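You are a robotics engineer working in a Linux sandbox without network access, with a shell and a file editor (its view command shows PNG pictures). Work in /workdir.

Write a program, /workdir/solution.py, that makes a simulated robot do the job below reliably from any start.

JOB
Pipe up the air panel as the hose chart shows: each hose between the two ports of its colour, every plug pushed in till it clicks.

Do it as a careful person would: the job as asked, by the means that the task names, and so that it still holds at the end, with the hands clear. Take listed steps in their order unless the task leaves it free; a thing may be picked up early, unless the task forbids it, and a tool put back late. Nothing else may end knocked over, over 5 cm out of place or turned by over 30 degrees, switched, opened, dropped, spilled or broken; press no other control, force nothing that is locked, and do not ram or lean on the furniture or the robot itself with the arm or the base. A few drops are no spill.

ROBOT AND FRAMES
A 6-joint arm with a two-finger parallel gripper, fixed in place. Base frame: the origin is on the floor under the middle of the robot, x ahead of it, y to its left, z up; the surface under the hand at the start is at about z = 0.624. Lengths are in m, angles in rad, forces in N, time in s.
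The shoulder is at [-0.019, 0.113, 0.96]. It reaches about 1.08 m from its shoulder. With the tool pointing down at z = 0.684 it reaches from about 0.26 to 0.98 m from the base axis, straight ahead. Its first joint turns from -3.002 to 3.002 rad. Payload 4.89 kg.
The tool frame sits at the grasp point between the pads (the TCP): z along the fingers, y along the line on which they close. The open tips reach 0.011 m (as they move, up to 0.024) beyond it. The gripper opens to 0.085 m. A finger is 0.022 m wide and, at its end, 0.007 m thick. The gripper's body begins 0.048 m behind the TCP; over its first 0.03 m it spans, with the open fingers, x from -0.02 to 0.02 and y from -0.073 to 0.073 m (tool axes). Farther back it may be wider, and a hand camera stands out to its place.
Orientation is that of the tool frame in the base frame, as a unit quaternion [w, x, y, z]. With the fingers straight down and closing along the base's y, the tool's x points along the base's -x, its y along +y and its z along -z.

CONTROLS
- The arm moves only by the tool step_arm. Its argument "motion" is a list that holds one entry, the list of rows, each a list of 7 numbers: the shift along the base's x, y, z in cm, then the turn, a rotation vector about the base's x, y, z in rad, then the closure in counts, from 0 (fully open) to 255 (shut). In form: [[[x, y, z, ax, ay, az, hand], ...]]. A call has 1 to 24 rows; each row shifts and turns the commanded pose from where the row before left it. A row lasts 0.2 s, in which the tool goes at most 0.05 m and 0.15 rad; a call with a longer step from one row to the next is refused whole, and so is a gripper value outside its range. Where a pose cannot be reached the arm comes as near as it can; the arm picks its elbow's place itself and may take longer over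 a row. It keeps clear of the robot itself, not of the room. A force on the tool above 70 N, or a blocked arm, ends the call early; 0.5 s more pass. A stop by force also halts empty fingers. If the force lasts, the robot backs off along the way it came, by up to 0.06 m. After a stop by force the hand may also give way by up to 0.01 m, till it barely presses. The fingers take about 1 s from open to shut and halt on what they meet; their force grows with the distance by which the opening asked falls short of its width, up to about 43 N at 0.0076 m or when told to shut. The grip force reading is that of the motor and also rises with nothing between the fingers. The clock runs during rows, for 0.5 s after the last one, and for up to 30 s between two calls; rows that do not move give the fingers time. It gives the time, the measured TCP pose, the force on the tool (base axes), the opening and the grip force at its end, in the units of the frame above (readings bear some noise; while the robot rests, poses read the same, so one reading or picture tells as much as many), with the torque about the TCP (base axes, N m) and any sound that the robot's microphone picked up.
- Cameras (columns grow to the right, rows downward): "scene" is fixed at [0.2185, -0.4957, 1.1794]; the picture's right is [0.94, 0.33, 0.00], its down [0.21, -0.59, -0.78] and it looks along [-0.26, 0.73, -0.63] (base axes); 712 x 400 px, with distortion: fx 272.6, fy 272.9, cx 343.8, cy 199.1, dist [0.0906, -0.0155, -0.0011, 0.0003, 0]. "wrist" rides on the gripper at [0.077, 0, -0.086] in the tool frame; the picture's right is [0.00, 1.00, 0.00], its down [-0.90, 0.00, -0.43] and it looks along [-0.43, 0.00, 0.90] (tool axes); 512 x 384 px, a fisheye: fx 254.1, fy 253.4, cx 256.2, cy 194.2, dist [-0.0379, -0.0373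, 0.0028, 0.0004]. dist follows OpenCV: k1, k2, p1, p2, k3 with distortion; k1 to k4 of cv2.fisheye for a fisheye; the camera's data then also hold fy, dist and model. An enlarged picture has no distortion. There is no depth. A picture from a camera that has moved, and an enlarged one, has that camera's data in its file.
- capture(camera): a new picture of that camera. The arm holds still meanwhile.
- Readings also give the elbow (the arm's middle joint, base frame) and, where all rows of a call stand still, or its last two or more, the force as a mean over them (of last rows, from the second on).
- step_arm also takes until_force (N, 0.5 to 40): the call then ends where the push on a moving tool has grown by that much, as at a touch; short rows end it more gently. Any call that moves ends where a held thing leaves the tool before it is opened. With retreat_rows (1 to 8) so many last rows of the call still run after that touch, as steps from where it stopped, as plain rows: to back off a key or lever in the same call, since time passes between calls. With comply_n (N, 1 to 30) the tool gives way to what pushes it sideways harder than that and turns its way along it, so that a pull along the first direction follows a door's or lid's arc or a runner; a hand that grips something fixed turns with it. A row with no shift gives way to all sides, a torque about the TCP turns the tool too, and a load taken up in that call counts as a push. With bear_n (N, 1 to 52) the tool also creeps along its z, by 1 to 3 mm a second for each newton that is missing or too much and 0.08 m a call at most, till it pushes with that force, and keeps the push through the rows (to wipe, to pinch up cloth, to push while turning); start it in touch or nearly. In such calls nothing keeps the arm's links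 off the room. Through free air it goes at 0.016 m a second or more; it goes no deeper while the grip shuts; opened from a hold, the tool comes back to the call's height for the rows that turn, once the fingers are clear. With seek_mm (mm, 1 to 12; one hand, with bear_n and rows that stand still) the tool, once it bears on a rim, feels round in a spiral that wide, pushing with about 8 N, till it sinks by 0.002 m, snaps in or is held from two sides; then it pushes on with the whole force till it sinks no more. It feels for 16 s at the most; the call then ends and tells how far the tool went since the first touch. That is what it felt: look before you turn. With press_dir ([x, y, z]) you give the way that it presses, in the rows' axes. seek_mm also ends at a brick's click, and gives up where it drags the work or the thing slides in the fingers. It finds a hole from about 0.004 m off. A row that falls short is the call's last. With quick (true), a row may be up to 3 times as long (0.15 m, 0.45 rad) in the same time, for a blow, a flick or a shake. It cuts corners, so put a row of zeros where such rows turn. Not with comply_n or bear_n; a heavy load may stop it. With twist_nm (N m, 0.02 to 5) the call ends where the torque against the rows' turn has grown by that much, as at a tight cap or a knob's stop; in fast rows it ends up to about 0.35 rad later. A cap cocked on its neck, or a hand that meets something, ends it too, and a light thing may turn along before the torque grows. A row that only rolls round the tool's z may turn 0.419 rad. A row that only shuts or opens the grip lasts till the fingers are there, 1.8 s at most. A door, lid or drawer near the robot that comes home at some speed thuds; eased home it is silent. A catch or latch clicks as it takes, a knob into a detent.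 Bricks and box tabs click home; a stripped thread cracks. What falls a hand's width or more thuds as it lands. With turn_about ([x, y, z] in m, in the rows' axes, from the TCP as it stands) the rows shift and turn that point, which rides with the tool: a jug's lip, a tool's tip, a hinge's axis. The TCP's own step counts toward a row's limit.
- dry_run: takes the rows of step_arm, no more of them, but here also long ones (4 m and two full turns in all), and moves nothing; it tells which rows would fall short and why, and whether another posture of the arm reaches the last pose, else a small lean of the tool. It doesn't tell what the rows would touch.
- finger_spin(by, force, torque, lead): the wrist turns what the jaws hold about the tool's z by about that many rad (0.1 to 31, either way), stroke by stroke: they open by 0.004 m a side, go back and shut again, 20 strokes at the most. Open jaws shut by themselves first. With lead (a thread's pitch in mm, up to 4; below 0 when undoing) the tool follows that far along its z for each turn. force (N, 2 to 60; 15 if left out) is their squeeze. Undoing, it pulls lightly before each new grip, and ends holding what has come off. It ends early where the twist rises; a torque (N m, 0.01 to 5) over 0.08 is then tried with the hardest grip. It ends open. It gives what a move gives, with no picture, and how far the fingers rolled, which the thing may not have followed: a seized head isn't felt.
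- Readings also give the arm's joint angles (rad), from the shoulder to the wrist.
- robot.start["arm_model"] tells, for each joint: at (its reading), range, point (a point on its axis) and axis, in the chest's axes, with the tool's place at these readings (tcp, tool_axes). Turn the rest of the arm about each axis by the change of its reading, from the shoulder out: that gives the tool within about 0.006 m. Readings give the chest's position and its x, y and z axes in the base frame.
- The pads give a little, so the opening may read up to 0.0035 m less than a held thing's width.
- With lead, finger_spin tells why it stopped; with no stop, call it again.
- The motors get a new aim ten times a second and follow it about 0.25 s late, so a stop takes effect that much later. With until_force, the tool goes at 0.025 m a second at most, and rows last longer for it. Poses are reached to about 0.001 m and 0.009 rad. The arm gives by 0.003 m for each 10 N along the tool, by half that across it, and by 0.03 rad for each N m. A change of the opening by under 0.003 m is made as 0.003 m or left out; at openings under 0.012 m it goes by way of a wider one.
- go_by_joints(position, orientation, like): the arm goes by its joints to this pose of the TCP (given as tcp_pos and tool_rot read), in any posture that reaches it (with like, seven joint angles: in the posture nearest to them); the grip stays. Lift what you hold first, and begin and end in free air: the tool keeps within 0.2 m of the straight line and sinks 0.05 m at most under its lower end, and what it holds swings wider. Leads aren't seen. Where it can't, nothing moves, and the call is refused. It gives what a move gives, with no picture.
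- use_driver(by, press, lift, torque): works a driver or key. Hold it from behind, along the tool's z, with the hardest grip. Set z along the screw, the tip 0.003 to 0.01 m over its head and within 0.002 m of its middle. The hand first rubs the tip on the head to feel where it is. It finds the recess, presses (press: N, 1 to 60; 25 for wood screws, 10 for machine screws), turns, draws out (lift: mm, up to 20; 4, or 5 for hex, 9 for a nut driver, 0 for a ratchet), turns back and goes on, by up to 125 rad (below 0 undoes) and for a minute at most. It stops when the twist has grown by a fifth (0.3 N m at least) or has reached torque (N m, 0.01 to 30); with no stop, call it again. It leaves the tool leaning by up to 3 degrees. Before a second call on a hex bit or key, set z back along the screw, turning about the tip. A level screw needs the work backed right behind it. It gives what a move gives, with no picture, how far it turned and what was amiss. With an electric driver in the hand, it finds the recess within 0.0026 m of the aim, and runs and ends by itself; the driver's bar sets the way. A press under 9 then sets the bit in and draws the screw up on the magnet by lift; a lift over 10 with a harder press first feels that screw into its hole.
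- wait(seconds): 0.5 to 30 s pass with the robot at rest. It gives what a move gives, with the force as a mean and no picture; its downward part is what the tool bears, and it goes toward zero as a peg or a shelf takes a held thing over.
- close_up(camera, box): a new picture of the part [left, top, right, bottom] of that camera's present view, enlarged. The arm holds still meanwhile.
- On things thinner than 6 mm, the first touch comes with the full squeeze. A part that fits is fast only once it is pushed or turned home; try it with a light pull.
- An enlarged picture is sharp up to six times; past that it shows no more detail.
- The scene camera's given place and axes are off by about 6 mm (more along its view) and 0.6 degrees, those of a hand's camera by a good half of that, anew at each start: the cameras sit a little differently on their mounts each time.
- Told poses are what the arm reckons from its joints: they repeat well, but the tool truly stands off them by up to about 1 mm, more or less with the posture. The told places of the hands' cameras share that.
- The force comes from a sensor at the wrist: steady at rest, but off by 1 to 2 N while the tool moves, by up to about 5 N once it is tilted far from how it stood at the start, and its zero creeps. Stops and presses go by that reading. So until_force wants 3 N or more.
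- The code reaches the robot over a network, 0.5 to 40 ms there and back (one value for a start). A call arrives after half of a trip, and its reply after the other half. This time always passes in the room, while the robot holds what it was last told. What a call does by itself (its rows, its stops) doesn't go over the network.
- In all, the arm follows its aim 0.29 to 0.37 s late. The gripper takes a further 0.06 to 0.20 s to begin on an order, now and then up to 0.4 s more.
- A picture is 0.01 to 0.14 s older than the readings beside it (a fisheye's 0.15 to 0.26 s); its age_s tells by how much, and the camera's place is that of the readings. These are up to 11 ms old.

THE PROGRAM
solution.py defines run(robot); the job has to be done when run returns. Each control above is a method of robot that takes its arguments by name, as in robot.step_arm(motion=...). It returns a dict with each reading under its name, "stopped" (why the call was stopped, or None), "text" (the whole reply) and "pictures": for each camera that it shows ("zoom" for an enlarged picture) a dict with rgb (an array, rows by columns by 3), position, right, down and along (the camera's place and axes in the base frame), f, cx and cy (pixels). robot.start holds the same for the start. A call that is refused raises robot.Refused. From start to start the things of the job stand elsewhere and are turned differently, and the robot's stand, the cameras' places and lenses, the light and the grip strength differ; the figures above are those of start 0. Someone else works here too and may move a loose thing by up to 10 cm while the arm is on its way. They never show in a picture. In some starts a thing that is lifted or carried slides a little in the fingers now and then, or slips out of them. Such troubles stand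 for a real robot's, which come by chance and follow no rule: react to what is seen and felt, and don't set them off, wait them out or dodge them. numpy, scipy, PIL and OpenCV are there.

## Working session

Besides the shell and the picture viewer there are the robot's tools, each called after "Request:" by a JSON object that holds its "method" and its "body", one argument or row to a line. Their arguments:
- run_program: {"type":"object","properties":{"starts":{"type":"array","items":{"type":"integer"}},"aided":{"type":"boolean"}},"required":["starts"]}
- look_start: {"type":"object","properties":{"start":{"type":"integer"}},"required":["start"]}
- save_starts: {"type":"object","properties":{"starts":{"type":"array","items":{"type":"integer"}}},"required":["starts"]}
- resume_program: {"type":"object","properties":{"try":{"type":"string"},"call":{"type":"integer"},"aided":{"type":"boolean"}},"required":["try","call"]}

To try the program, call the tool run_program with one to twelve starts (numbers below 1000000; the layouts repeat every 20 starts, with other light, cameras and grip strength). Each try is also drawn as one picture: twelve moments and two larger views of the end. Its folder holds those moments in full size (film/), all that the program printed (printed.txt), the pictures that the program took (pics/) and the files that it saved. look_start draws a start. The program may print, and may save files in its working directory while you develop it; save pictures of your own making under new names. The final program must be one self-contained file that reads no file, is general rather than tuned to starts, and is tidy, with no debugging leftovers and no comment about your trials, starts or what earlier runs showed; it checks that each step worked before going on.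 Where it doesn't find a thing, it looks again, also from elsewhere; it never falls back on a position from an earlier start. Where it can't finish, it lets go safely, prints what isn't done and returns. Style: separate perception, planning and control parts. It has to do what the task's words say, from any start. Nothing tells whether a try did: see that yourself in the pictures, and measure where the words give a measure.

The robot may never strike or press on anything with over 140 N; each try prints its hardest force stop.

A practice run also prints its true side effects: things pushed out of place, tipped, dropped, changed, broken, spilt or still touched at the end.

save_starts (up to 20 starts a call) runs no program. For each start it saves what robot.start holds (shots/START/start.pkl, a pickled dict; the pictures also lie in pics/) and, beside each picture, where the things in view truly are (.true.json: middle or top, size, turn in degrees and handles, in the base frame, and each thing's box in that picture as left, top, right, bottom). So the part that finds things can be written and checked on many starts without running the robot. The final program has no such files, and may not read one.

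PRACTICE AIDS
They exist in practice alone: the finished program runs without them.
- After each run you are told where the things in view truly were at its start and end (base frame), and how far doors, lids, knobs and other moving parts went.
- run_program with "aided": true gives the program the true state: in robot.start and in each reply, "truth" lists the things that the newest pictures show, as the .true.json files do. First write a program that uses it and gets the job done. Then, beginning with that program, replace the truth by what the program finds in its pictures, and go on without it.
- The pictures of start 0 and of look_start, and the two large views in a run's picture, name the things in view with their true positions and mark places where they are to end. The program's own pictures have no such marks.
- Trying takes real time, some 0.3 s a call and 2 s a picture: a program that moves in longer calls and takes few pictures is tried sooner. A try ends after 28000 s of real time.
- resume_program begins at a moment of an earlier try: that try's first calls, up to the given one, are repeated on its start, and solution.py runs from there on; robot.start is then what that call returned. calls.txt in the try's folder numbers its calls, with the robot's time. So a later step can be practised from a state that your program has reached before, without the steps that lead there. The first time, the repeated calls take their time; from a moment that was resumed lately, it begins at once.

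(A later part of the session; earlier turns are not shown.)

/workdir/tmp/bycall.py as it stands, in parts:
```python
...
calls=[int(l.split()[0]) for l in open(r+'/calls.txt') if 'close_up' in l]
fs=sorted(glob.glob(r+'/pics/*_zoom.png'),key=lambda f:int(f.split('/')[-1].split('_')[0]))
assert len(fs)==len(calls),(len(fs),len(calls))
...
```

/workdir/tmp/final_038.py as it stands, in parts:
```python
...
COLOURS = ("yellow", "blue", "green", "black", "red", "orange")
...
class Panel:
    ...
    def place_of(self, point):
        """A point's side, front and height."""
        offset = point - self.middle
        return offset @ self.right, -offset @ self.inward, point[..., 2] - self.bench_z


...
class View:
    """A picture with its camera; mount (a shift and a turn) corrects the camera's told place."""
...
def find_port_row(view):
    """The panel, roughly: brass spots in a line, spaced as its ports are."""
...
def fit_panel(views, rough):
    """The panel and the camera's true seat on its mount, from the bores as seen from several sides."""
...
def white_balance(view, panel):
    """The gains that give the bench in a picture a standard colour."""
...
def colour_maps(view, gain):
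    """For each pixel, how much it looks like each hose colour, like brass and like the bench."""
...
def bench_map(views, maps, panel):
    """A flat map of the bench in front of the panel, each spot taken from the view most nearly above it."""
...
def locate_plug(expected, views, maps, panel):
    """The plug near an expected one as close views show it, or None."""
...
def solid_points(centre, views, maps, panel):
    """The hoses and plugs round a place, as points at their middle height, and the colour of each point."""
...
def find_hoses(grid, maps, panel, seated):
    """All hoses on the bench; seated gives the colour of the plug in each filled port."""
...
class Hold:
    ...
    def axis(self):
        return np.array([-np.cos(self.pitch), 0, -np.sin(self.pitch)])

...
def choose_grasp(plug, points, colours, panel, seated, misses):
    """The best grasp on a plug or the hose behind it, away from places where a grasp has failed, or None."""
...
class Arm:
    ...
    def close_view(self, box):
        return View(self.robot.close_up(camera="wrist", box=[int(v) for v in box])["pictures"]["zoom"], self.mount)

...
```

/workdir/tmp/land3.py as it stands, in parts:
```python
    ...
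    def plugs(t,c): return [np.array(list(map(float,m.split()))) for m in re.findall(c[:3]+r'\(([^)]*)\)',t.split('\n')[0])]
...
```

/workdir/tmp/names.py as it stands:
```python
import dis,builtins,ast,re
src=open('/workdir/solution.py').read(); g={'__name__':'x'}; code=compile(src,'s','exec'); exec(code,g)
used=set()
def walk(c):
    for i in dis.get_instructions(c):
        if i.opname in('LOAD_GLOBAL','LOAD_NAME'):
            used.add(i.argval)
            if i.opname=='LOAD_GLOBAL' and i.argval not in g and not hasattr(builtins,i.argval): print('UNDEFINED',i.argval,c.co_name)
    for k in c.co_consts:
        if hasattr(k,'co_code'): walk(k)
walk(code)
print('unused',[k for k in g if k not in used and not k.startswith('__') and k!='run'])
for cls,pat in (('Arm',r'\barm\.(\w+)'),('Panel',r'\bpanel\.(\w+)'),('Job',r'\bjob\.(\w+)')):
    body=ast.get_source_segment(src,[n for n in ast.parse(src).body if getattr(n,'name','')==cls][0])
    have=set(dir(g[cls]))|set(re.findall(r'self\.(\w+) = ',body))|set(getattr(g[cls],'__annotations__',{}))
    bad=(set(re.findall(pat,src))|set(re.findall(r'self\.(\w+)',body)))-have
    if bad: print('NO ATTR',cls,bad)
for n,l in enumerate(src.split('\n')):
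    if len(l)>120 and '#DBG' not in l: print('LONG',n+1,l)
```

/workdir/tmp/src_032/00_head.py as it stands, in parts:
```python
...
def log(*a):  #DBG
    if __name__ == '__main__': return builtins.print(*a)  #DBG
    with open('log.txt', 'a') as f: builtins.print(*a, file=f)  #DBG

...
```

View /workdir/tmp/o.png

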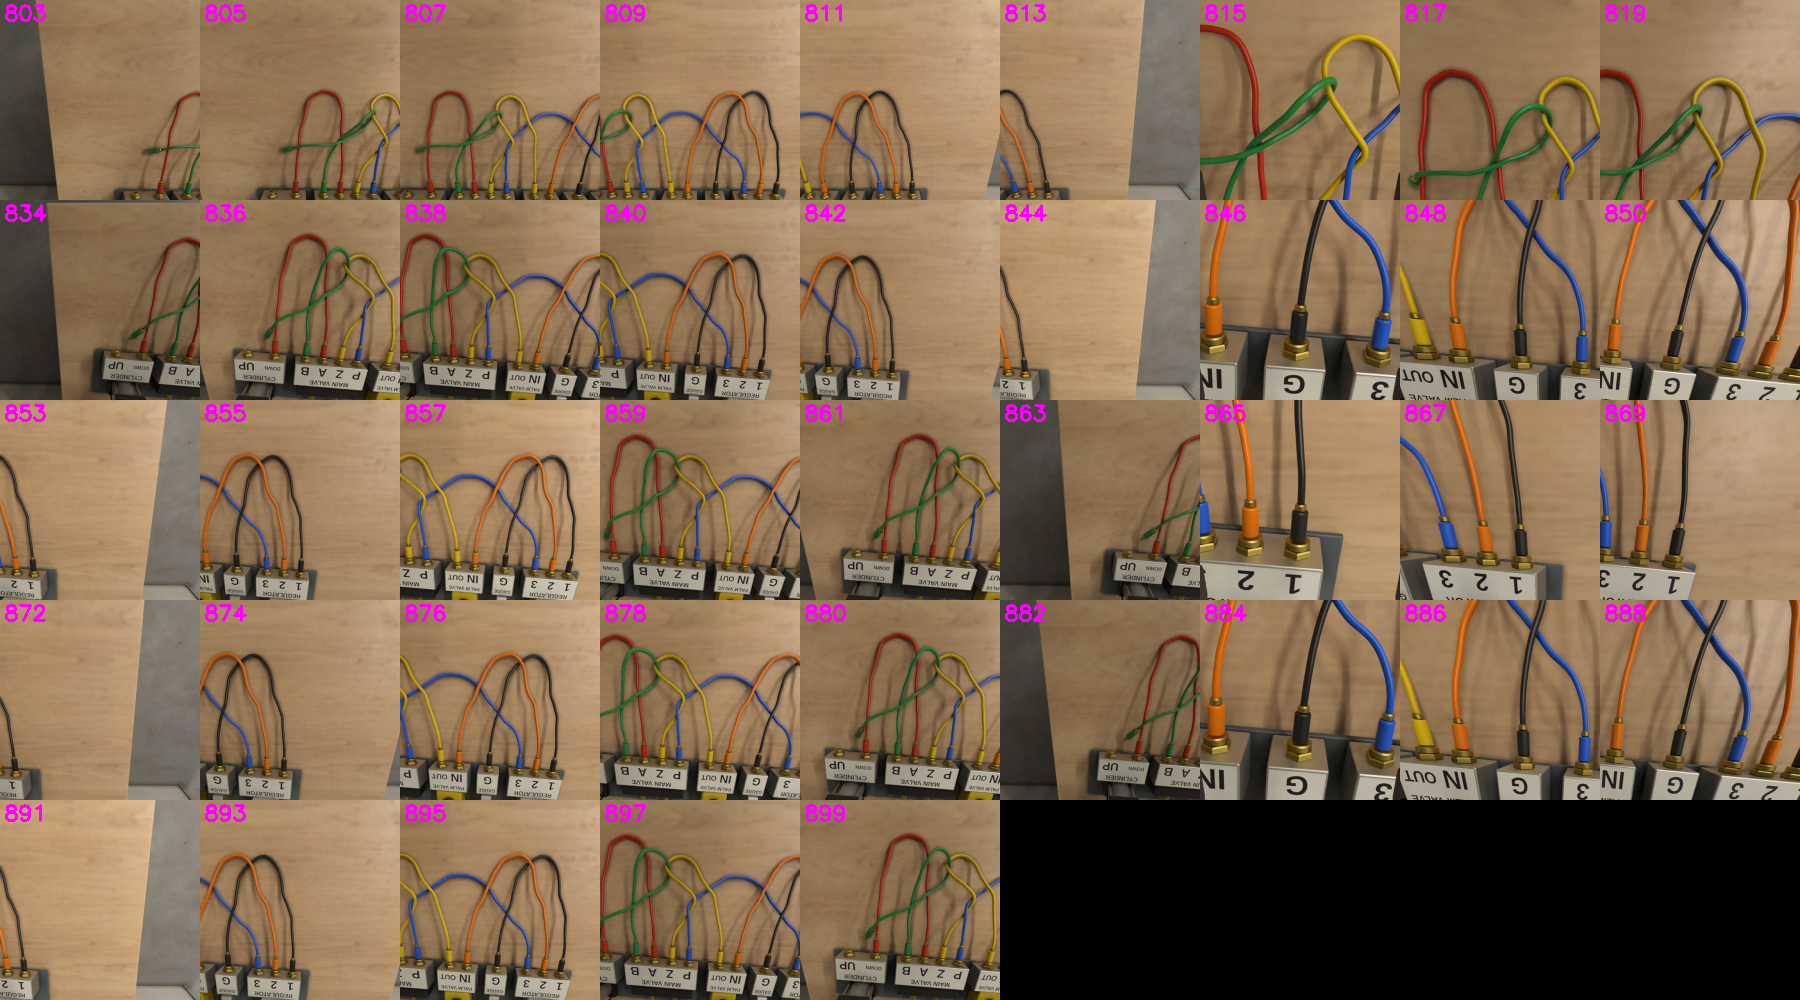

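```bash
cd /workdir && cat src/00_head.py src/10_panel.py src/20_plugs.py src/25_held.py | grep -v '#DBG'
```

```text
"""Pipes up the air panel as its hose chart shows.

The hand's camera finds the ports and reads the chart. Then, round by round, the robot surveys the bench, chooses a
plug, takes it by its sleeve and pushes it into its port till it clicks. Hoses that are in the way are laid aside first.
Lengths are in m, angles in rad and forces in N.
"""
from contextlib import suppress
from dataclasses import dataclass, replace
from functools import lru_cache

import cv2
import numpy as np
from scipy import ndimage
from scipy.optimize import least_squares, minimize
from scipy.spatial import KDTree
from scipy.spatial.transform import Rotation


# ---------------------------------------------------------------------------------------------------------------------
# Dimensions and geometry
# ---------------------------------------------------------------------------------------------------------------------

UP = np.array([0.0, 0.0, 1.0])
NOMINAL_BENCH_Z = 0.624

PORT_OFFSETS = np.array([-0.29, -0.25, -0.21, -0.14, -0.07, -0.03, 0.04, 0.08, 0.12, 0.16, 0.23, 0.29])
PORT_HEIGHT = 0.045
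BORE_RADIUS = 0.0041
FITTING_DEPTH = 0.012

COLOURS = ("yellow", "blue", "green", "black", "red", "orange")
HOSE_RADIUS = 0.003
HOSE_HALF_LENGTH = 0.24
SLEEVE_RADIUS = 0.007
SLEEVE_HALF = 0.013
PLUG_TIP = 0.026
PLUG_TAIL = -0.019

FINGER_HALF_WIDTH = 0.011
FINGER_THICKNESS = 0.007
FINGER_REACH = 0.024
KNUCKLE_HALF_WIDTH = 0.018
KNUCKLE_THICKNESS = 0.025
FULL_OPENING = 0.0855
CAMERA_IN_TOOL = np.array([0.077, 0.0, -0.086])
HAND_LENGTH = 0.24  # from the wrist to the TCP
FIRST_JOINT = np.array([0.06, 0.0])
UPRIGHT_REACH = 0.92  # from the first joint's axis, with the fingers straight down


def unit(v):
    return v / np.linalg.norm(v, axis=-1, keepdims=True)


def heading(yaw):
    return np.array([np.cos(yaw), np.sin(yaw), 0.0])


def yaw_of(v):
    return float(np.arctan2(v[1], v[0]))


def wrap(angle):
    return (angle + np.pi) % (2 * np.pi) - np.pi


def ramp(value, zero, one):
    """Goes from 0 where the value is zero to 1 where it is one, and no further."""
    return np.clip((value - zero) / (one - zero), 0, 1)


def count_near(point, places):
    return sum(np.linalg.norm((point - place)[:2]) < 0.015 for place in places)


def plane_grid(centre, across, down, half_width, half_height, step):
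    """A rectangle of points, rows by columns."""
    columns, rows = (np.arange(-n, n + 1) * step for n in (round(half_width / step), round(half_height / step)))
    return centre + columns[None, :, None] * across + rows[:, None, None] * down


def facing(yaw, lean=0.0):
    """Tool axes with the fingers down and the camera looking toward yaw; lean tips the fingers that way."""
    return Rotation.from_euler("ZY", [yaw, -lean]).as_matrix() @ np.diag([-1.0, 1.0, -1.0])


@dataclass
class Panel:
    """The mouths of the ports, from left to right as the robot sees them."""
    ports: np.ndarray

    def __post_init__(self):
        self.middle = (self.ports[0] + self.ports[-1]) / 2
        self.right = unit((PORT_OFFSETS - PORT_OFFSETS.mean()) @ self.ports * [1, 1, 0])
        self.inward = np.cross(UP, self.right)
        self.yaw = yaw_of(self.inward)
        self.bench_z = self.ports[:, 2].mean() - PORT_HEIGHT

    def at(self, side, front, height):
        """The point so far right of the row's middle, in front of the ports and above the bench."""
        side, front, height = (np.asarray(v, float)[..., None] for v in (side, front, height))
        return self.middle * [1, 1, 0] + side * self.right - front * self.inward + (self.bench_z + height) * UP

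    def place_of(self, point):
        """A point's side, front and height."""
        offset = point - self.middle
        return offset @ self.right, -offset @ self.inward, point[..., 2] - self.bench_z


# ---------------------------------------------------------------------------------------------------------------------
# Perception: the panel and its chart
# ---------------------------------------------------------------------------------------------------------------------

class View:
    """A picture with its camera; mount (a shift and a turn) corrects the camera's told place."""

    def __init__(self, picture, mount=np.zeros(6)):
        self.picture = picture
        self.rgb = np.ascontiguousarray(picture["rgb"])
        told = Rotation.from_matrix(np.array([picture[k] for k in ("right", "down", "along")], float).T)
        self.position = np.asarray(picture["position"], float) + told.apply(mount[:3])
        self.axes = (told * Rotation.from_rotvec(mount[3:])).as_matrix()
        self.focal = np.array([picture["f"], picture.get("fy", picture["f"])], float)
        self.centre = np.array([picture["cx"], picture["cy"]], float)
        self.fisheye = np.asarray(picture["dist"], float) if picture.get("model") == "fisheye" else None

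    def project(self, points):
        local = (np.asarray(points) - self.position) @ self.axes
        if self.fisheye is None:
            return local[..., :2] / np.maximum(local[..., 2:], 1e-3) * self.focal + self.centre
        off_axis = np.linalg.norm(local[..., :2], axis=-1, keepdims=True) + 1e-9
        angle = np.minimum(np.arctan2(off_axis, local[..., 2:]), 1.4)
        radius = angle * np.polyval([*self.fisheye[::-1], 1.0], angle ** 2)
        return local[..., :2] / off_axis * radius * self.focal + self.centre

    def rays(self, pixels):
        flat = (np.asarray(pixels, float) - self.centre) / self.focal
        if self.fisheye is not None:
            flat = cv2.fisheye.undistortPoints(flat.reshape(-1, 1, 2), np.eye(3), self.fisheye).reshape(flat.shape)
        return unit(np.concatenate([flat, np.ones_like(flat[..., :1])], axis=-1) @ self.axes.T)

    def shows(self, points, margin=8):
        pixels = self.project(points)
        return ((pixels > margin) & (pixels < np.array(self.rgb.shape[1::-1]) - 1 - margin)).all(axis=-1)

    def sample(self, image, points):
        pixels = self.project(points).astype(np.float32)
        return cv2.remap(image, pixels, None, cv2.INTER_LINEAR)


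def peaks(score, spacing, least):
    """The rows and columns of a map's local maxima, the highest first."""
    rows, columns = np.nonzero((score == ndimage.maximum_filter(score, spacing)) & (score > least))
    order = np.argsort(-score[rows, columns])
    return rows[order], columns[order]


def hose_spots(view):
    """Points where something thin lies on the wooden bench."""
    x, y = np.meshgrid(*[np.arange(-0.7, 0.7, 0.003)] * 2)
    grid = np.dstack([x + view.position[0], y + view.position[1], np.full_like(x, NOMINAL_BENCH_Z)])
    top = view.sample(view.rgb, grid)
    ground = cv2.medianBlur(top, 15).astype(np.float32) + 1
    r, g, b = np.moveaxis(ground, 2, 0)
    wood = (r > 65) & (g < 1.06 * r) & (g > 0.6 * r) & (b < 0.45 * (r + g)) & (b > 0.34 * r)
    wood = ndimage.binary_erosion(wood, iterations=7)
    return grid[wood & (np.abs(top / ground - 1).max(axis=2) > 0.4)]


def find_port_row(view):
    """The panel, roughly: brass spots in a line, spaced as its ports are."""
    below = np.array([*view.position[:2], NOMINAL_BENCH_Z + PORT_HEIGHT])
    grid = plane_grid(below, heading(0), heading(np.pi / 2), 0.7, 0.7, 0.003)
    r, g, b = np.moveaxis(view.sample(view.rgb, grid).astype(np.float32), 2, 0)
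    brass = (np.minimum(r, g) - b) / (r + 25)
    spot = cv2.GaussianBlur(brass, (0, 0), 1.8)
    spot -= cv2.morphologyEx(spot, cv2.MORPH_OPEN, np.ones((13, 13)))
    rows, columns = peaks(spot, 7, 0.05)
    spots = grid[rows[:250], columns[:250]]
    best_score, best = 0, None
    for first, last in ((0, 11), (1, 9), (3, 10), (2, 8)):
        spans = (spots[None] - spots[:, None]) / (PORT_OFFSETS[last] - PORT_OFFSETS[first])
        leftmost, rightmost = np.nonzero((np.abs(np.linalg.norm(spans, axis=2) - 1) < 0.1)
                                         & (np.cross(spans, spots[:, None] - below)[..., 2] > 0.05))
        for i, j in zip(leftmost, rightmost):
            row = spots[i] + np.outer(PORT_OFFSETS - PORT_OFFSETS[first], spans[i, j])
            miss = np.linalg.norm(row[:, None] - spots, axis=2).min(axis=1)
            score = np.clip(1 - (miss / 0.011) ** 2, 0, 1).sum()
            if score > best_score:
                best_score, best = score, view.position + (row - view.position) / np.linalg.norm(spans[i, j])
    return Panel(best - FITTING_DEPTH * Panel(best).inward) if best_score > 7.5 else None


def find_bore(view, panel, port, reach):
    """Where the picture shows the middle of a port's bore, in the plane of the port's face, or None."""
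    step, half = 0.0002, 0.006
    grid = plane_grid(port, panel.right, UP, reach + half, reach + half, step)
    r, g, b = np.moveaxis(view.sample(view.rgb, grid).astype(np.float32), 2, 0)
    radius = np.linalg.norm(plane_grid(0, panel.right, UP, half, half, step), axis=2)
    pattern = np.clip((radius - BORE_RADIUS) / 0.0006 + 0.5, 0, 1).astype(np.float32)
    face = (r + g) / 2 - b
    match = cv2.matchTemplate(face, pattern, cv2.TM_CCOEFF_NORMED)
    _, score, _, (column, row) = cv2.minMaxLoc(match)
    if score < 0.75 or not (0 < row < len(match) - 1 and 0 < column < len(match) - 1):
        return None
    shift = [(a - c) / (2 * (a - 2 * m + c))
             for a, m, c in (match[row, column - 1:column + 2], match[row - 1:row + 2, column])]
    middle = len(match) // 2
    return port + step * ((column + shift[0] - middle) * panel.right + (row + shift[1] - middle) * UP)


def fit_panel(views, rough):
    """The panel and the camera's true seat on its mount, from the bores as seen from several sides."""
    panel, mount = rough, np.zeros(6)
    for reach in (0.018, 0.010, 0.004):
        sightings = []
        for view in (View(view.picture, mount) for view in views):
            bores = {i: find_bore(view, panel, port, reach) for i, port in enumerate(panel.ports) if view.shows(port)}
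            seen = [i for i, bore in bores.items() if bore is not None]
            if seen:
                sightings.append((view.picture, seen, view.project([bores[i] for i in seen])))
        if sum(len(seen) for _, seen, _ in sightings) < 6:
            return None

        def row_of(values):
            return values[6:9] + np.outer(PORT_OFFSETS, heading(values[9]))

        def misses(values):
            errors = [values[:3] / 0.004, values[3:6] / 0.007]
            for picture, seen, pixels in sightings:
                view = View(picture, values[:6])
                errors.append(np.cross(view.rays(pixels), row_of(values)[seen] - view.position).ravel() / 0.0002)
            return np.concatenate(errors)

        guess = np.concatenate([mount, panel.middle, [yaw_of(panel.right)]])
        fit = least_squares(misses, guess, loss="soft_l1", f_scale=2, x_scale=0.001)
        panel, mount = Panel(row_of(fit.x)), fit.x[:6]
    agreeing = np.linalg.norm(fit.fun[6:].reshape(-1, 3), axis=1) < 4
    return (panel, mount) if agreeing.sum() >= 3 * len(views) else None


# ---------------------------------------------------------------------------------------------------------------------
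# Perception: hoses and plugs
# ---------------------------------------------------------------------------------------------------------------------

BLACK, BRASS, WOOD = COLOURS.index("black"), len(COLOURS), len(COLOURS) + 1


def white_balance(view, panel):
    """The gains that give the bench in a picture a standard colour."""
    bench = plane_grid(panel.at(0, 0.17, 0), panel.right, panel.inward, 0.46, 0.17, 0.004)
    samples = view.sample(view.rgb, bench)[view.shows(bench)]
    if len(samples) < 30:
        samples = view.rgb.reshape(-1, 3)
    samples = samples[samples[:, 0] >= 0.6 * np.percentile(samples[:, 0], 85)]
    return np.array([1.0, 0.8, 0.65]) / np.maximum(np.median(samples, axis=0), 1)


def colour_maps(view, gain):
    """For each pixel, how much it looks like each hose colour, like brass and like the bench."""
    rgb = cv2.GaussianBlur((view.rgb * gain).astype(np.float32), (0, 0), 0.7)
    hue, saturation, value = np.moveaxis(cv2.cvtColor(rgb, cv2.COLOR_RGB2HSV), 2, 0)
    hue = (hue + 60) % 360 - 60
    vivid = ramp(saturation, 0.50, 0.64)
    yellow = vivid * ramp(hue, 33, 38) * ramp(hue, 80, 65) * ramp(value + (hue - 40) / 50, 0.55, 0.75)
    blue = ramp(saturation, 0.15, 0.35) * ramp(np.abs(hue - 225), 50, 35) * ramp(saturation * value, 0.08, 0.16)
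    green = ramp(saturation, 0.15, 0.30) * ramp(np.abs(hue - 125), 60, 45) * ramp(saturation * value, 0.05, 0.11)
    dark = ramp(value + 2.5 * value * saturation, 0.72, 0.50)
    gloss = cv2.morphologyEx(dark, cv2.MORPH_CLOSE, np.ones((9, 9))) * ramp(saturation, 0.25, 0.15)
    black = np.maximum(dark, gloss) * (1 - np.maximum(blue, green))
    red = ramp(saturation, 0.36, 0.52) * ramp(hue, 17, 13) * ramp(hue, -40, -25) * (1 - black)
    orange = vivid * ramp(hue, 13, 17) * ramp(hue, 33, 29) * ramp(value, 0.45, 0.65)
    dull = ramp(saturation, 0.36, 0.48) * ramp(hue, 27, 32) * np.maximum(ramp(value, 0.9, 0.75), vivid)
    shining = ramp(saturation, 0.30, 0.38) * ramp(hue, 30, 33)
    brass = np.maximum(dull, shining) * ramp(hue, 65, 50) * (1 - yellow) * (1 - black)
    things = [yellow, blue, green, black, red, orange, brass]
    return np.dstack(things + [np.clip(1 - sum(things), 0, 1)])


@dataclass
class Plug:
    """The middle of a plug's sleeve and the way its stem points."""
    colour: int
    centre: np.ndarray
    axis: np.ndarray
    score: float = 0.0

    @property
    def across(self):
        return unit(np.cross(UP, self.axis))

    @property
    def weighed_down(self):
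        """Whether the stem is tipped up, as when the hose's other leg lies across this one and would stay on it."""
        return self.axis[2] > 0.035


def plug_pattern():
    """Rows of (along, across, kind of evidence, weight) that draw a plug as seen from its side."""
    parts = []
    for kind, weight, boxes in (
            (0, 1.00, [(-12.5, 12.5, -6.5, 6.5)]),
            (0, 0.20, [(-27.5, -19.5, -2.0, 2.0)]),
            (1, 0.50, [(13.5, 25.5, -3.0, 3.0)]),
            (1, 0.25, [(-18.5, -13.5, -4.0, 4.0)]),
            (2, 0.70, [(-15.5, 15.5, 7.5, 9.5), (-15.5, 15.5, -9.5, -7.5), (13.5, 16.5, -6.5, 6.5)]),
            (3, 0.20, [(26.5, 29.5, -3.0, 3.0), (15.5, 25.5, 4.0, 5.0), (15.5, 25.5, -5.0, -4.0)])):
        points = np.array([(along, across) for a, b, c, d in boxes
                           for along in np.arange(a, b + 0.1) for across in np.arange(c, d + 0.1)]) / 1000
        parts.append(np.column_stack([points, np.full(len(points), kind), np.full(len(points), weight / len(points))]))
    return np.vstack(parts)


PLUG_PATTERN = plug_pattern()


def plug_evidence(maps, colour):
    """Four maps: for the sleeve, for the brass parts, for what is beside the sleeve and beside the stem."""
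    own, brass, wood = maps[..., colour], maps[..., BRASS], maps[..., WOOD]
    return np.stack([own - wood - 0.5 * brass, brass - wood - 0.7 * own, -own, -brass - own])


def find_plugs(grid, maps, colour):
    """Likely plugs of a colour in a flat map of the bench, the likeliest first."""
    step = np.linalg.norm(grid[0, 1] - grid[0, 0])
    column_way, row_way = unit(grid[0, 1] - grid[0, 0]), unit(grid[1, 0] - grid[0, 0])
    own, wood = (cv2.GaussianBlur(maps[..., layer], (0, 0), 0.004 / step) for layer in (colour, WOOD))
    brass_near = cv2.dilate(maps[..., BRASS], np.ones((int(0.05 / step),) * 2)) > 0.4
    rows, columns = np.nonzero((own > 0.25) & (wood < 0.4) & brass_near)
    along, across, kind, weight = PLUG_PATTERN.T
    pad = int(0.035 / step)
    evidence = np.pad(plug_evidence(maps, colour), ((0, 0), (pad, pad), (pad, pad)))
    starts = np.ravel_multi_index((0, rows, columns), evidence.shape)
    best, best_angle = np.zeros(grid.shape[:2]), np.zeros(grid.shape[:2])
    for angle in np.radians(np.arange(0, 360, 6)):
        offsets = np.rint((along + 1j * across) * np.exp(1j * angle) / step + pad * (1 + 1j))
        cells = np.ravel_multi_index(np.array([kind, offsets.imag, offsets.real]).astype(int), evidence.shape)
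        cells, which = np.unique(cells, return_inverse=True)
        score = evidence.take(starts[:, None] + cells) @ np.bincount(which, weight).astype(np.float32)
        better = score > best[rows, columns]
        best[rows[better], columns[better]] = score[better]
        best_angle[rows[better], columns[better]] = angle
    ways = np.cos(best_angle)[..., None] * column_way + np.sin(best_angle)[..., None] * row_way
    likeliest = list(zip(*peaks(best, 2 * int(0.008 / step) + 1, 0.3)))[:4]
    return [Plug(colour, grid[cell], ways[cell], best[cell]) for cell in likeliest]


def bench_map(views, maps, panel):
    """A flat map of the bench in front of the panel, each spot taken from the view most nearly above it."""
    grid = plane_grid(panel.at(0, 0.17, SLEEVE_RADIUS), panel.right, -panel.inward, 0.56, 0.19, 0.0015)
    blend = np.zeros(grid.shape[:2] + (WOOD + 1,), np.float32)
    nearest = np.full(grid.shape[:2], np.inf)
    for view, layers in zip(views, maps):
        distance = np.where(view.shows(grid, 1), np.linalg.norm(grid - view.position, axis=2), np.inf)
        better = distance < nearest
        blend[better] = view.sample(layers, grid)[better]
        nearest[better] = distance[better]
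    return grid, blend


def plug_match(plug, views, evidences):
    """How well a plug in this pose agrees with the pictures."""
    along, across, kind, weight = PLUG_PATTERN.T
    total = 0.0
    for view, evidence in zip(views, evidences):
        side = unit(np.cross(plug.axis, view.position - plug.centre))
        points = plug.centre + np.outer(along, plug.axis) + np.outer(across, side)
        total += view.sample(evidence, points[None])[0, np.arange(len(points)), kind.astype(int)] @ weight
    return total / len(views)


def refine_plug(plug, views, maps):
    """A plug's pose in space, from close views."""
    evidences = [cv2.GaussianBlur(np.dstack(plug_evidence(layers, plug.colour)), (0, 0), 1.0) for layers in maps]

    def posed(values):
        axis = heading(yaw_of(plug.axis) + 0.05 * values[3]) + np.tan(0.05 * values[4]) * UP
        return Plug(plug.colour, plug.centre + values[:3] / 1000, unit(axis))

    def mismatch(values):
        return -plug_match(posed(values), views, evidences)

    sight = np.mean([view.position for view in views], axis=0) - plug.centre
    start = min((np.array([*(sight / sight[2] * rise), 0, 0]) for rise in range(0, 48, 4)), key=mismatch)
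    simplex = start + np.vstack([np.zeros(5), 2 * np.eye(5)])
    fit = minimize(mismatch, start, method="Nelder-Mead", options=dict(initial_simplex=simplex, xatol=0.03, fatol=1e-4))
    return replace(posed(fit.x), score=-fit.fun)


def locate_plug(expected, views, maps, panel):
    """The plug near an expected one as close views show it, or None."""
    found = []
    for height in (SLEEVE_RADIUS, 0.022, 0.037):
        centre = np.array([*expected.centre[:2], panel.bench_z + height])
        grid = plane_grid(centre, panel.right, -panel.inward, 0.06, 0.06, 0.0015)
        blend = np.mean([view.sample(layers, grid) for view, layers in zip(views, maps)], axis=0)
        found += [plug for plug in find_plugs(grid, blend, expected.colour)
                  if np.linalg.norm(plug.centre - centre) < 0.03]
    if not found:
        return None
    likeliest = max(found, key=lambda plug: plug.score - 25 * np.linalg.norm((plug.centre - expected.centre)[:2]))
    plug = refine_plug(likeliest, views, maps)
    resting = panel.bench_z + SLEEVE_RADIUS + SLEEVE_HALF * max(abs(plug.axis[2]) - 0.03, 0)
    return replace(plug, centre=np.array([*plug.centre[:2], resting])) if plug.centre[2] < resting + 0.002 else plug


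def solid_points(centre, views, maps, panel):
    """The hoses and plugs round a place, as points at their middle height, and the colour of each point."""
    layer = plane_grid(np.array([*centre[:2], panel.bench_z]), panel.right, -panel.inward, 0.085, 0.085, 0.001)
    grid = np.array([layer + height * UP for height in np.arange(-0.012, 0.07, 0.003)])
    flat = grid.reshape(-1, *layer.shape[1:])
    seen = [view.sample(layers, flat)[..., :WOOD] for view, layers in zip(views, maps)]
    agreed = np.min(seen, axis=0).reshape(*grid.shape[:3], WOOD)
    solid = agreed.sum(axis=3)
    bulk = ndimage.gaussian_filter1d(solid, 2.0, axis=0, mode="constant")
    middle = (bulk == ndimage.maximum_filter1d(bulk, 7, axis=0)) & (solid > 0.4) & (panel.place_of(grid)[1] > 0)
    return grid[middle], agreed[middle].argmax(axis=1)


@dataclass
class Hose:
    """A hose as the bench map shows it: its loose plugs, its course (side, front) and the hoses that lie over it."""
    colour: int
    plugs: list
    course: np.ndarray
    beneath: set


def find_hoses(grid, maps, panel, seated):
    """All hoses on the bench; seated gives the colour of the plug in each filled port."""
    places = np.dstack(panel.place_of(grid)[:2])
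    floor = cv2.morphologyEx((maps[..., WOOD] < 0.8).astype(np.uint8), cv2.MORPH_OPEN, np.ones((25, 25)))
    maps = maps * (cv2.dilate(floor, np.ones((7, 7))) == 0)[..., None]
    pieces = []
    for colour in range(len(COLOURS)):
        own = (maps[..., colour] > 0.5) & (places[..., 1] > 0.005)
        labels = ndimage.label(ndimage.binary_opening(own, np.ones((2, 2))), np.ones((3, 3)))[0]
        pieces.append(labels * (np.bincount(labels.ravel()) >= 50)[labels])
    surroundings = [cv2.dilate((labels > 0).astype(np.uint8), np.ones((9, 9))) > 0 for labels in pieces]
    hoses = []
    for colour, labels in enumerate(pieces):
        filled = [port for port in seated if seated[port] == colour]
        plugs = [plug for plug in (find_plugs(grid, maps, colour) if len(filled) < 2 else [])
                 if panel.place_of(plug.centre)[1] > 0
                 and all(np.linalg.norm((plug.centre - panel.ports[port])[:2]) > 0.02 for port in filled)]
        cut_by = {other for other, near in enumerate(surroundings) if len(np.unique(labels[near & (labels > 0)])) > 1}
        stubs = [(PORT_OFFSETS[port], front) for port in filled for front in np.arange(0, 0.06, 0.004)]
        course = np.vstack([places[::2, ::2][labels[::2, ::2] > 0], *stubs])
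        hoses.append(Hose(colour, plugs[:2 - len(filled)], course, cut_by - {colour}))
    return hoses


@dataclass
class Hold:
    """How a plug sits in the fingers: its tip in the tool's frame, and how far the tip is turned up."""
    tip: np.ndarray
    pitch: float
    score: float = 0.0

    @property
    def axis(self):
        return np.array([-np.cos(self.pitch), 0, -np.sin(self.pitch)])

    @property
    def usable(self):
        """Whether the plug shows clearly, lies well within the fingers and is not turned too far.

        A tip that is turned up makes the hand lean toward the panel, where it has little room.
        """
        sleeve = self.tip - PLUG_TIP * self.axis
        return self.score > 2.4 and abs(sleeve[0]) < 0.011 and -0.36 < self.pitch < 0.17


# The rims of a held plug that the camera sees: distance behind the tip, radius, arc from the top (rad), weight.
PLUG_RIMS = ((0.0010, 0.0033, 1.0, 0.8), (0.0141, 0.0069, 0.75, 1.0), (0.0380, 0.0069, 0.9, 0.7),
             (0.0390, 0.0049, 1.2, 1.0), (0.0450, 0.0046, 1.2, 0.4), (0.0450, 0.0029, 1.2, 0.8))


def find_hold(views, position, axes, depth):
    """The hold that best fits pictures of the fingers, for a sleeve that lies so far beyond the TCP.

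    It has edges at the plug's rims and none along the back of the sleeve. An edge counts only if all the pictures
    show it, which rules out the background. The tool's pose is that of the last picture.
    """
    shades = np.log([cv2.GaussianBlur(view.rgb.astype(np.float32), (0, 0), 1.0) + 12 for view in views])
    shades = np.dstack(shades - 0.6 * shades.mean(axis=3, keepdims=True))
    shifts, pitches = np.meshgrid(np.arange(-0.018, 0.0121, 0.0002), np.arange(-0.7, 0.701, 0.0125))
    ways = np.dstack([-np.cos(pitches), 0 * pitches, -np.sin(pitches)]).reshape(-1, 1, 3)
    tips = np.dstack([shifts, 0 * shifts, 0 * shifts + depth]).reshape(-1, 1, 3) + PLUG_TIP * ways

    def edge_strength(behind, radius, arc):
        angles = np.linspace(-arc, arc, 9)[:, None]
        rims = tips - behind * ways + radius * (np.cos(angles) * np.cross(ways, [0, 1, 0]) + np.sin(angles) * [0, 1, 0])
        ahead, astern = (views[-1].sample(shades, position + (rims + step * ways) @ axes.T) for step in (5e-4, -5e-4))
        contrast = np.linalg.norm((ahead - astern).reshape(-1, 3, 3, len(views), 3).mean(axis=2), axis=3).min(axis=2)
        return np.sqrt(contrast / (contrast + 0.1)).mean(axis=1)

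    score = sum(weight * edge_strength(*rim) for *rim, weight in PLUG_RIMS) - 0.3 * np.abs(pitches.ravel())
    score -= np.max([edge_strength(behind, SLEEVE_RADIUS, 0.8) for behind in np.arange(0.017, 0.036, 0.001)], axis=0)
    best = score.argmax()
    return Hold(tips[best, 0], pitches.ravel()[best], score[best])


def is_other_colour(colour, hold, view, gain, position, axes):
    """Whether the hose right behind a held plug is clearly not of this colour."""
    back = hold.tip + HOSE_RADIUS * np.cross(hold.axis, [0, 1, 0]) - (PLUG_TIP - PLUG_TAIL + 0.006) * hold.axis
    patch = plane_grid(back, hold.axis, np.array([0, 1, 0]), 0.003, 0.001, 0.0005)
    shares = view.sample(colour_maps(view, gain), position + patch @ axes.T).mean(axis=(0, 1))
    return shares[:len(COLOURS)].max() > shares[colour] + 0.7


def sits_in(port, colour, views, maps, panel):
    """Whether a plug of that colour is seen in the port."""
    plug = Plug(colour, panel.ports[port] - SLEEVE_HALF * panel.inward, panel.inward)
    scores = [plug_match(plug, [view], [np.dstack(plug_evidence(layers, colour))])
              for view, layers in zip(views, maps) if view.shows(plug.centre)]
    return not scores or max(scores) > -0.1
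```

```bash
cd /workdir && cat > solution.py <<'E'
def run(robot):
    print(robot.start["text"])
E
```

```text
(no output)
```

Request:
{"method": "resume_program", "body": {
  "try": "039_start142",
  "call": 828
}}

```text
start 142: the program ran to its end; ended at 1493 s after 0 calls; force stops 0; side effects: wj green hose is still touched; picture: runs/040_start142/film.png
truly, at the start (base frame, m): yellow hose middle [0.278, 0.707, 0.633]; yellow plug middle [0.385, 0.793, 0.636], turned -65.0 degrees; yellow plug middle [0.412, 0.735, 0.636], turned -65.0 degrees; blue hose middle [0.42, 0.507, 0.634]; blue plug middle [0.418, 0.645, 0.636], turned -13.0 degrees; blue plug middle [0.477, 0.629, 0.636], turned -10.0 degrees; green hose middle [0.478, 0.452, 0.634]; green plug middle [0.516, 0.572, 0.636], turned -34.0 degrees; green plug middle [0.566, 0.566, 0.636], turned -28.0 degrees; black hose middle [0.559, 0.415, 0.633]; black plug middle [0.622, 0.537, 0.636], turned -41.0 degrees; black plug middle [0.67, 0.494, 0.636], turned -41.0 degrees; red hose middle [0.615, 0.328, 0.634]; red plug middle [0.698, 0.433, 0.636], turned -48.0 degrees; red plug middle [0.709, 0.419, 0.636], turned -36.0 degrees; orange hose middle [0.693, 0.303, 0.635]
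truly, at the end (base frame, m): yellow hose middle [0.621, 0.488, 0.681]; yellow plug middle [0.619, 0.632, 0.674], turned -42.0 degrees; yellow plug middle [0.697, 0.557, 0.674], turned -46.0 degrees; blue hose middle [0.531, 0.573, 0.661]; blue plug middle [0.489, 0.757, 0.674], turned -42.0 degrees; blue plug middle [0.669, 0.584, 0.674], turned -42.0 degrees; green hose middle [0.714, 0.404, 0.695]; green plug middle [0.756, 0.501, 0.674], turned 139.0 degrees; black hose middle [0.397, 0.667, 0.654]; black plug middle [0.431, 0.813, 0.674], turned -43.0 degrees; black plug middle [0.539, 0.709, 0.674], turned -45.0 degrees; red hose middle [0.675, 0.398, 0.656]; red plug middle [0.806, 0.453, 0.674], turned 136.0 degrees; red plug middle [0.727, 0.529, 0.674], turned 137.0 degrees; orange hose middle [0.437, 0.631, 0.656]; orange plug middle [0.46, 0.785, 0.674], turned -43.0 degrees
clock: 1493.3
tcp_pos: [0.712, 0.3386, 0.7396]
tool_rot: [0.001, -0.304, 0.953, 0.004]
ft_force: [-1.7, 6.5, -2.5]
wrist_torque: [-0.1, -0.02, 0.04]
width: 0.0048
grasp_force: 41.7
joint angles: [0.293, 0.864, 0.0, 1.412, 2.276, 1.562, -0.325]
elbow: [0.368, 0.1, 1.2361]
joints allow a turn about the tool's z of: [3.316, -2.618]
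chest position: [0.0001, 0.0001, 0.9602]
chest axes: [[1.0, 0.0, 0.0], [0.0, 1.0, -0.0002], [0.0, 0.0002, 1.0]]
stopped in row 5: the force on the tool changed by as much as was asked; the commanded pose now lies on the row's line, as far along as the tool got
```

Request:
{"method": "resume_program", "body": {
  "try": "039_start142",
  "call": 832
}}

```text
start 142: the program ran to its end; ended at 1502 s after 0 calls; force stops 0; side effects: wj green hose is still touched; picture: runs/041_start142/film.png
truly, at the start (base frame, m): yellow hose middle [0.278, 0.707, 0.633]; yellow plug middle [0.385, 0.793, 0.636], turned -65.0 degrees; yellow plug middle [0.412, 0.735, 0.636], turned -65.0 degrees; blue hose middle [0.42, 0.507, 0.634]; blue plug middle [0.418, 0.645, 0.636], turned -13.0 degrees; blue plug middle [0.477, 0.629, 0.636], turned -10.0 degrees; green hose middle [0.478, 0.452, 0.634]; green plug middle [0.516, 0.572, 0.636], turned -34.0 degrees; green plug middle [0.566, 0.566, 0.636], turned -28.0 degrees; black hose middle [0.559, 0.415, 0.633]; black plug middle [0.622, 0.537, 0.636], turned -41.0 degrees; black plug middle [0.67, 0.494, 0.636], turned -41.0 degrees; red hose middle [0.615, 0.328, 0.634]; red plug middle [0.698, 0.433, 0.636], turned -48.0 degrees; red plug middle [0.709, 0.419, 0.636], turned -36.0 degrees; orange hose middle [0.693, 0.303, 0.635]
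truly, at the end (base frame, m): yellow hose middle [0.623, 0.492, 0.702]; yellow plug middle [0.619, 0.632, 0.674], turned -42.0 degrees; yellow plug middle [0.697, 0.557, 0.674], turned -46.0 degrees; blue hose middle [0.531, 0.573, 0.668]; blue plug middle [0.489, 0.757, 0.674], turned -42.0 degrees; blue plug middle [0.669, 0.584, 0.674], turned -41.0 degrees; green hose middle [0.71, 0.411, 0.73]; green plug middle [0.809, 0.435, 0.648], turned -60.0 degrees; green plug middle [0.756, 0.5, 0.675], turned 138.0 degrees; black hose middle [0.397, 0.667, 0.654]; black plug middle [0.431, 0.813, 0.674], turned -43.0 degrees; black plug middle [0.539, 0.709, 0.674], turned -45.0 degrees; red hose middle [0.675, 0.398, 0.656]; red plug middle [0.806, 0.453, 0.674], turned 136.0 degrees; red plug middle [0.727, 0.529, 0.674], turned 137.0 degrees; orange hose middle [0.436, 0.631, 0.657]
clock: 1501.8
tcp_pos: [0.7097, 0.3477, 0.7883]
tool_rot: [-0.002, -0.391, 0.921, -0.001]
ft_force: [2.0, 25.3, -22.4]
wrist_torque: [-0.13, -0.2, -0.09]
width: 0.0244
grasp_force: 6.0
joint angles: [0.309, 0.796, 0.0, 1.388, 2.183, 1.573, -0.494]
elbow: [0.347, 0.099, 1.2571]
joints allow a turn about the tool's z of: [3.491, -2.443]
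chest position: [0.0005, 0.001, 0.9603]
chest axes: [[1.0, 0.0, -0.0006], [0.0, 1.0, -0.001], [0.0006, 0.001, 1.0]]
```

View /workdir/runs/041_start142/film.png

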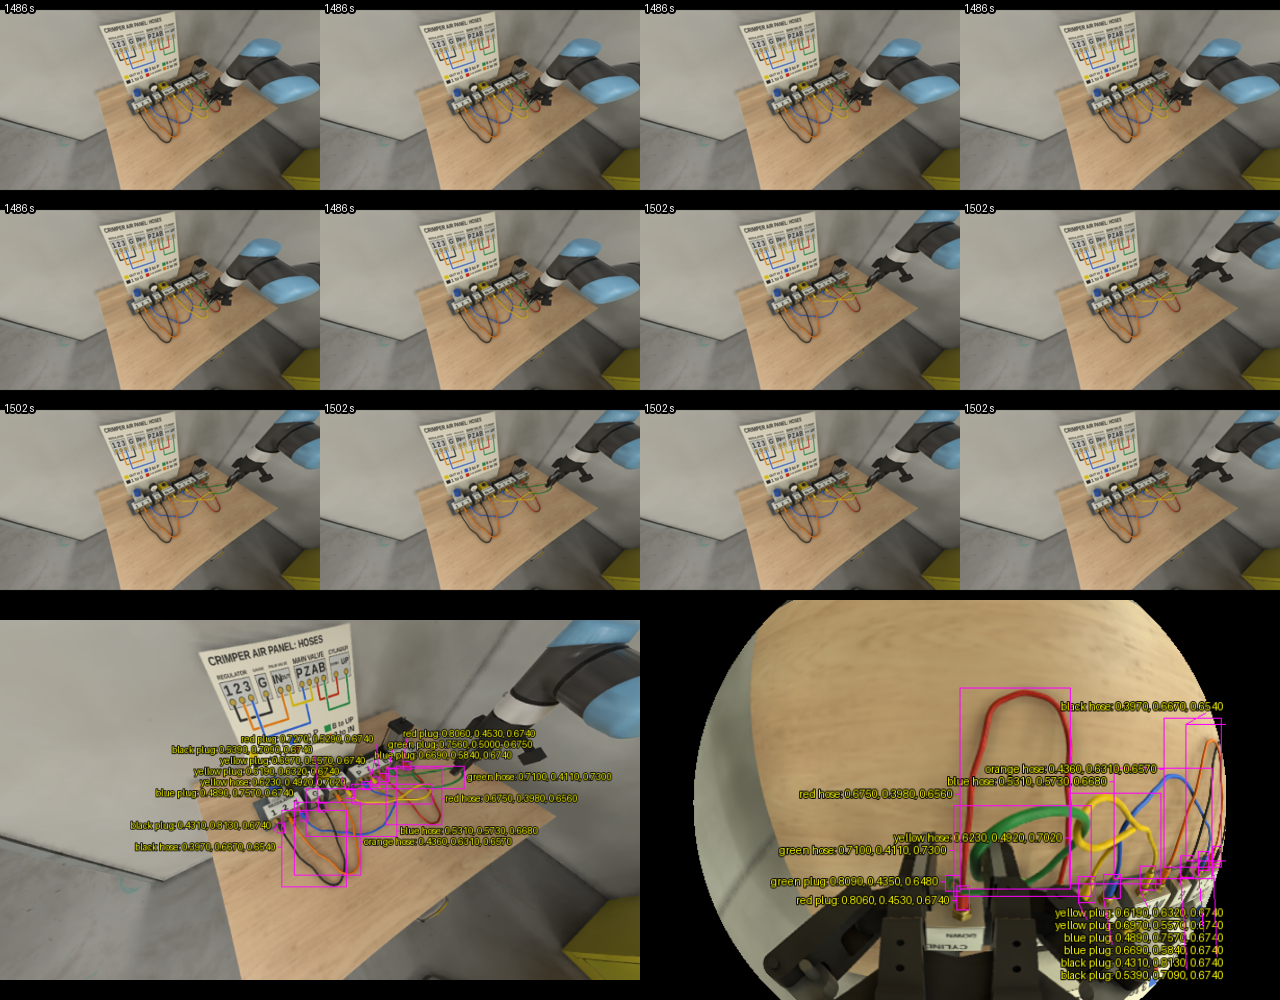

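```bash
cd /workdir && cp tmp/final_038.py solution.py && ls runs/041_start142 runs/041_start142/* | head -40
```

```text
runs/041_start142/calls.txt
runs/041_start142/film.png
runs/041_start142/printed.txt
runs/041_start142/solution.py

runs/041_start142:
calls.txt
film
film.png
printed.txt
solution.py

runs/041_start142/film:
00_1486s.png
01_1486s.png
02_1486s.png
03_1486s.png
04_1486s.png
05_1486s.png
06_1502s.png
07_1502s.png
08_1502s.png
09_1502s.png
10_1502s.png
11_1502s.png
```

```bash
cd /workdir && md5sum solution.py tmp/final_038.py && cat build.sh tmp/ed.py && cp -r src tmp/src_038 && cat > tmp/off142.py <<'E'
import sys,glob,cv2,json,numpy as np,pickle,importlib.util
def load(path):
    spec=importlib.util.spec_from_file_location('S',path); S=importlib.util.module_from_spec(spec); sys.modules['S']=S; spec.loader.exec_module(S); return S
def pics(r):
    calls=[int(l.split()[0]) for l in open(r+'/calls.txt') if 'close_up' in l]
    fs=sorted(glob.glob(r+'/pics/*_zoom.png'),key=lambda f:int(f.split('/')[-1].split('_')[0]))
    return dict(zip(calls,fs))
def pic(f):
    d=json.load(open(f[:-4]+'.json')); d['rgb']=cv2.imread(f)[...,::-1].copy(); return d
def setup(S,r):
    P=pics(r)
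    rough=S.find_port_row(S.View(pic(r+'/pics/002_wrist.png')))
    panel,mount=S.fit_panel([S.View(pic(P[c])) for c in range(4,24,2)],rough)
    def look(cs):
        views=[S.View(pic(P[c]),mount) for c in cs]
        return views,[S.colour_maps(v,S.white_balance(v,panel)) for v in views]
    return P,panel,mount,look
if __name__=='__main__':
    np.set_printoptions(precision=4,suppress=True)
    S=load(sys.argv[1] if len(sys.argv)>1 else 'tmp/final_038.py')
    P,panel,mount,look=setup(S,'runs/039_start142')
    C=S.COLOURS.index
    seated={0:C('black'),3:C('black'),1:C('orange'),4:C('orange'),2:C('blue'),6:C('blue'),5:C('yellow'),7:C('yellow'),8:C('red'),10:C('red'),9:C('green')}
    for sv,lk in ((623,635),(746,758),(765,777),(784,796)):
        views,maps=look(range(sv,sv+12,2))
        hoses=S.find_hoses(*S.bench_map(views,maps,panel),panel,seated)
        e=hoses[C('green')].plugs[0]
        print('survey',sv,np.array(panel.place_of(e.centre)),e.score)
        views,maps=look(range(lk,lk+6,2))
        plug=S.locate_plug(e,views,maps,panel)
        print(' plug',plug and (np.array(panel.place_of(plug.centre)),np.degrees(np.arcsin(plug.axis[2])),plug.score))
        plug=plug or S.replace(e,score=0.0)
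        pts,cols=S.solid_points(e.centre-0.02*e.axis,views,maps,panel)
        g=S.choose_grasp(plug,pts,cols,panel,seated,[])
        print(' grasp',g and (np.array(panel.place_of(g.point)),g.radius,g.opening,g.cost))
E
python3 tmp/off142.py
```

```text
863a6118d26890e7c879de70a93985c6  solution.py
863a6118d26890e7c879de70a93985c6  tmp/final_038.py
#!/bin/bash
cd /workdir
if [ "$1" = final ]; then cat src/[0-9]*.py | grep -v '#DBG$' > solution.py; else cat src/[0-9]*.py > solution.py; fi
python3 -m py_compile solution.py
python3 tmp/names.py
def edit(f, *pairs):
    s=open('/workdir/src/'+f).read()
    for a,b in pairs:
        assert s.count(a)==1,(f,a,s.count(a))
        s=s.replace(a,b)
    open('/workdir/src/'+f,'w').write(s)
survey 623 [0.0255 0.0905 0.007 ] 0.7503705024719238
 plug (array([0.0306, 0.1031, 0.0398]), np.float64(16.755825479803224), np.float64(1.403906199020392))
 grasp (array([0.0306, 0.1031, 0.0398]), 0.007, np.float64(0.0215), np.float64(113.61340009837124))
survey 746 [0.2505 0.0965 0.007 ] 0.4989204406738281
 plug None
 grasp None
survey 765 [0.2505 0.0965 0.007 ] 0.652710497379303
 plug None
 grasp None
survey 784 [0.2505 0.0965 0.007 ] 0.8512057065963745
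 plug None
 grasp None
```

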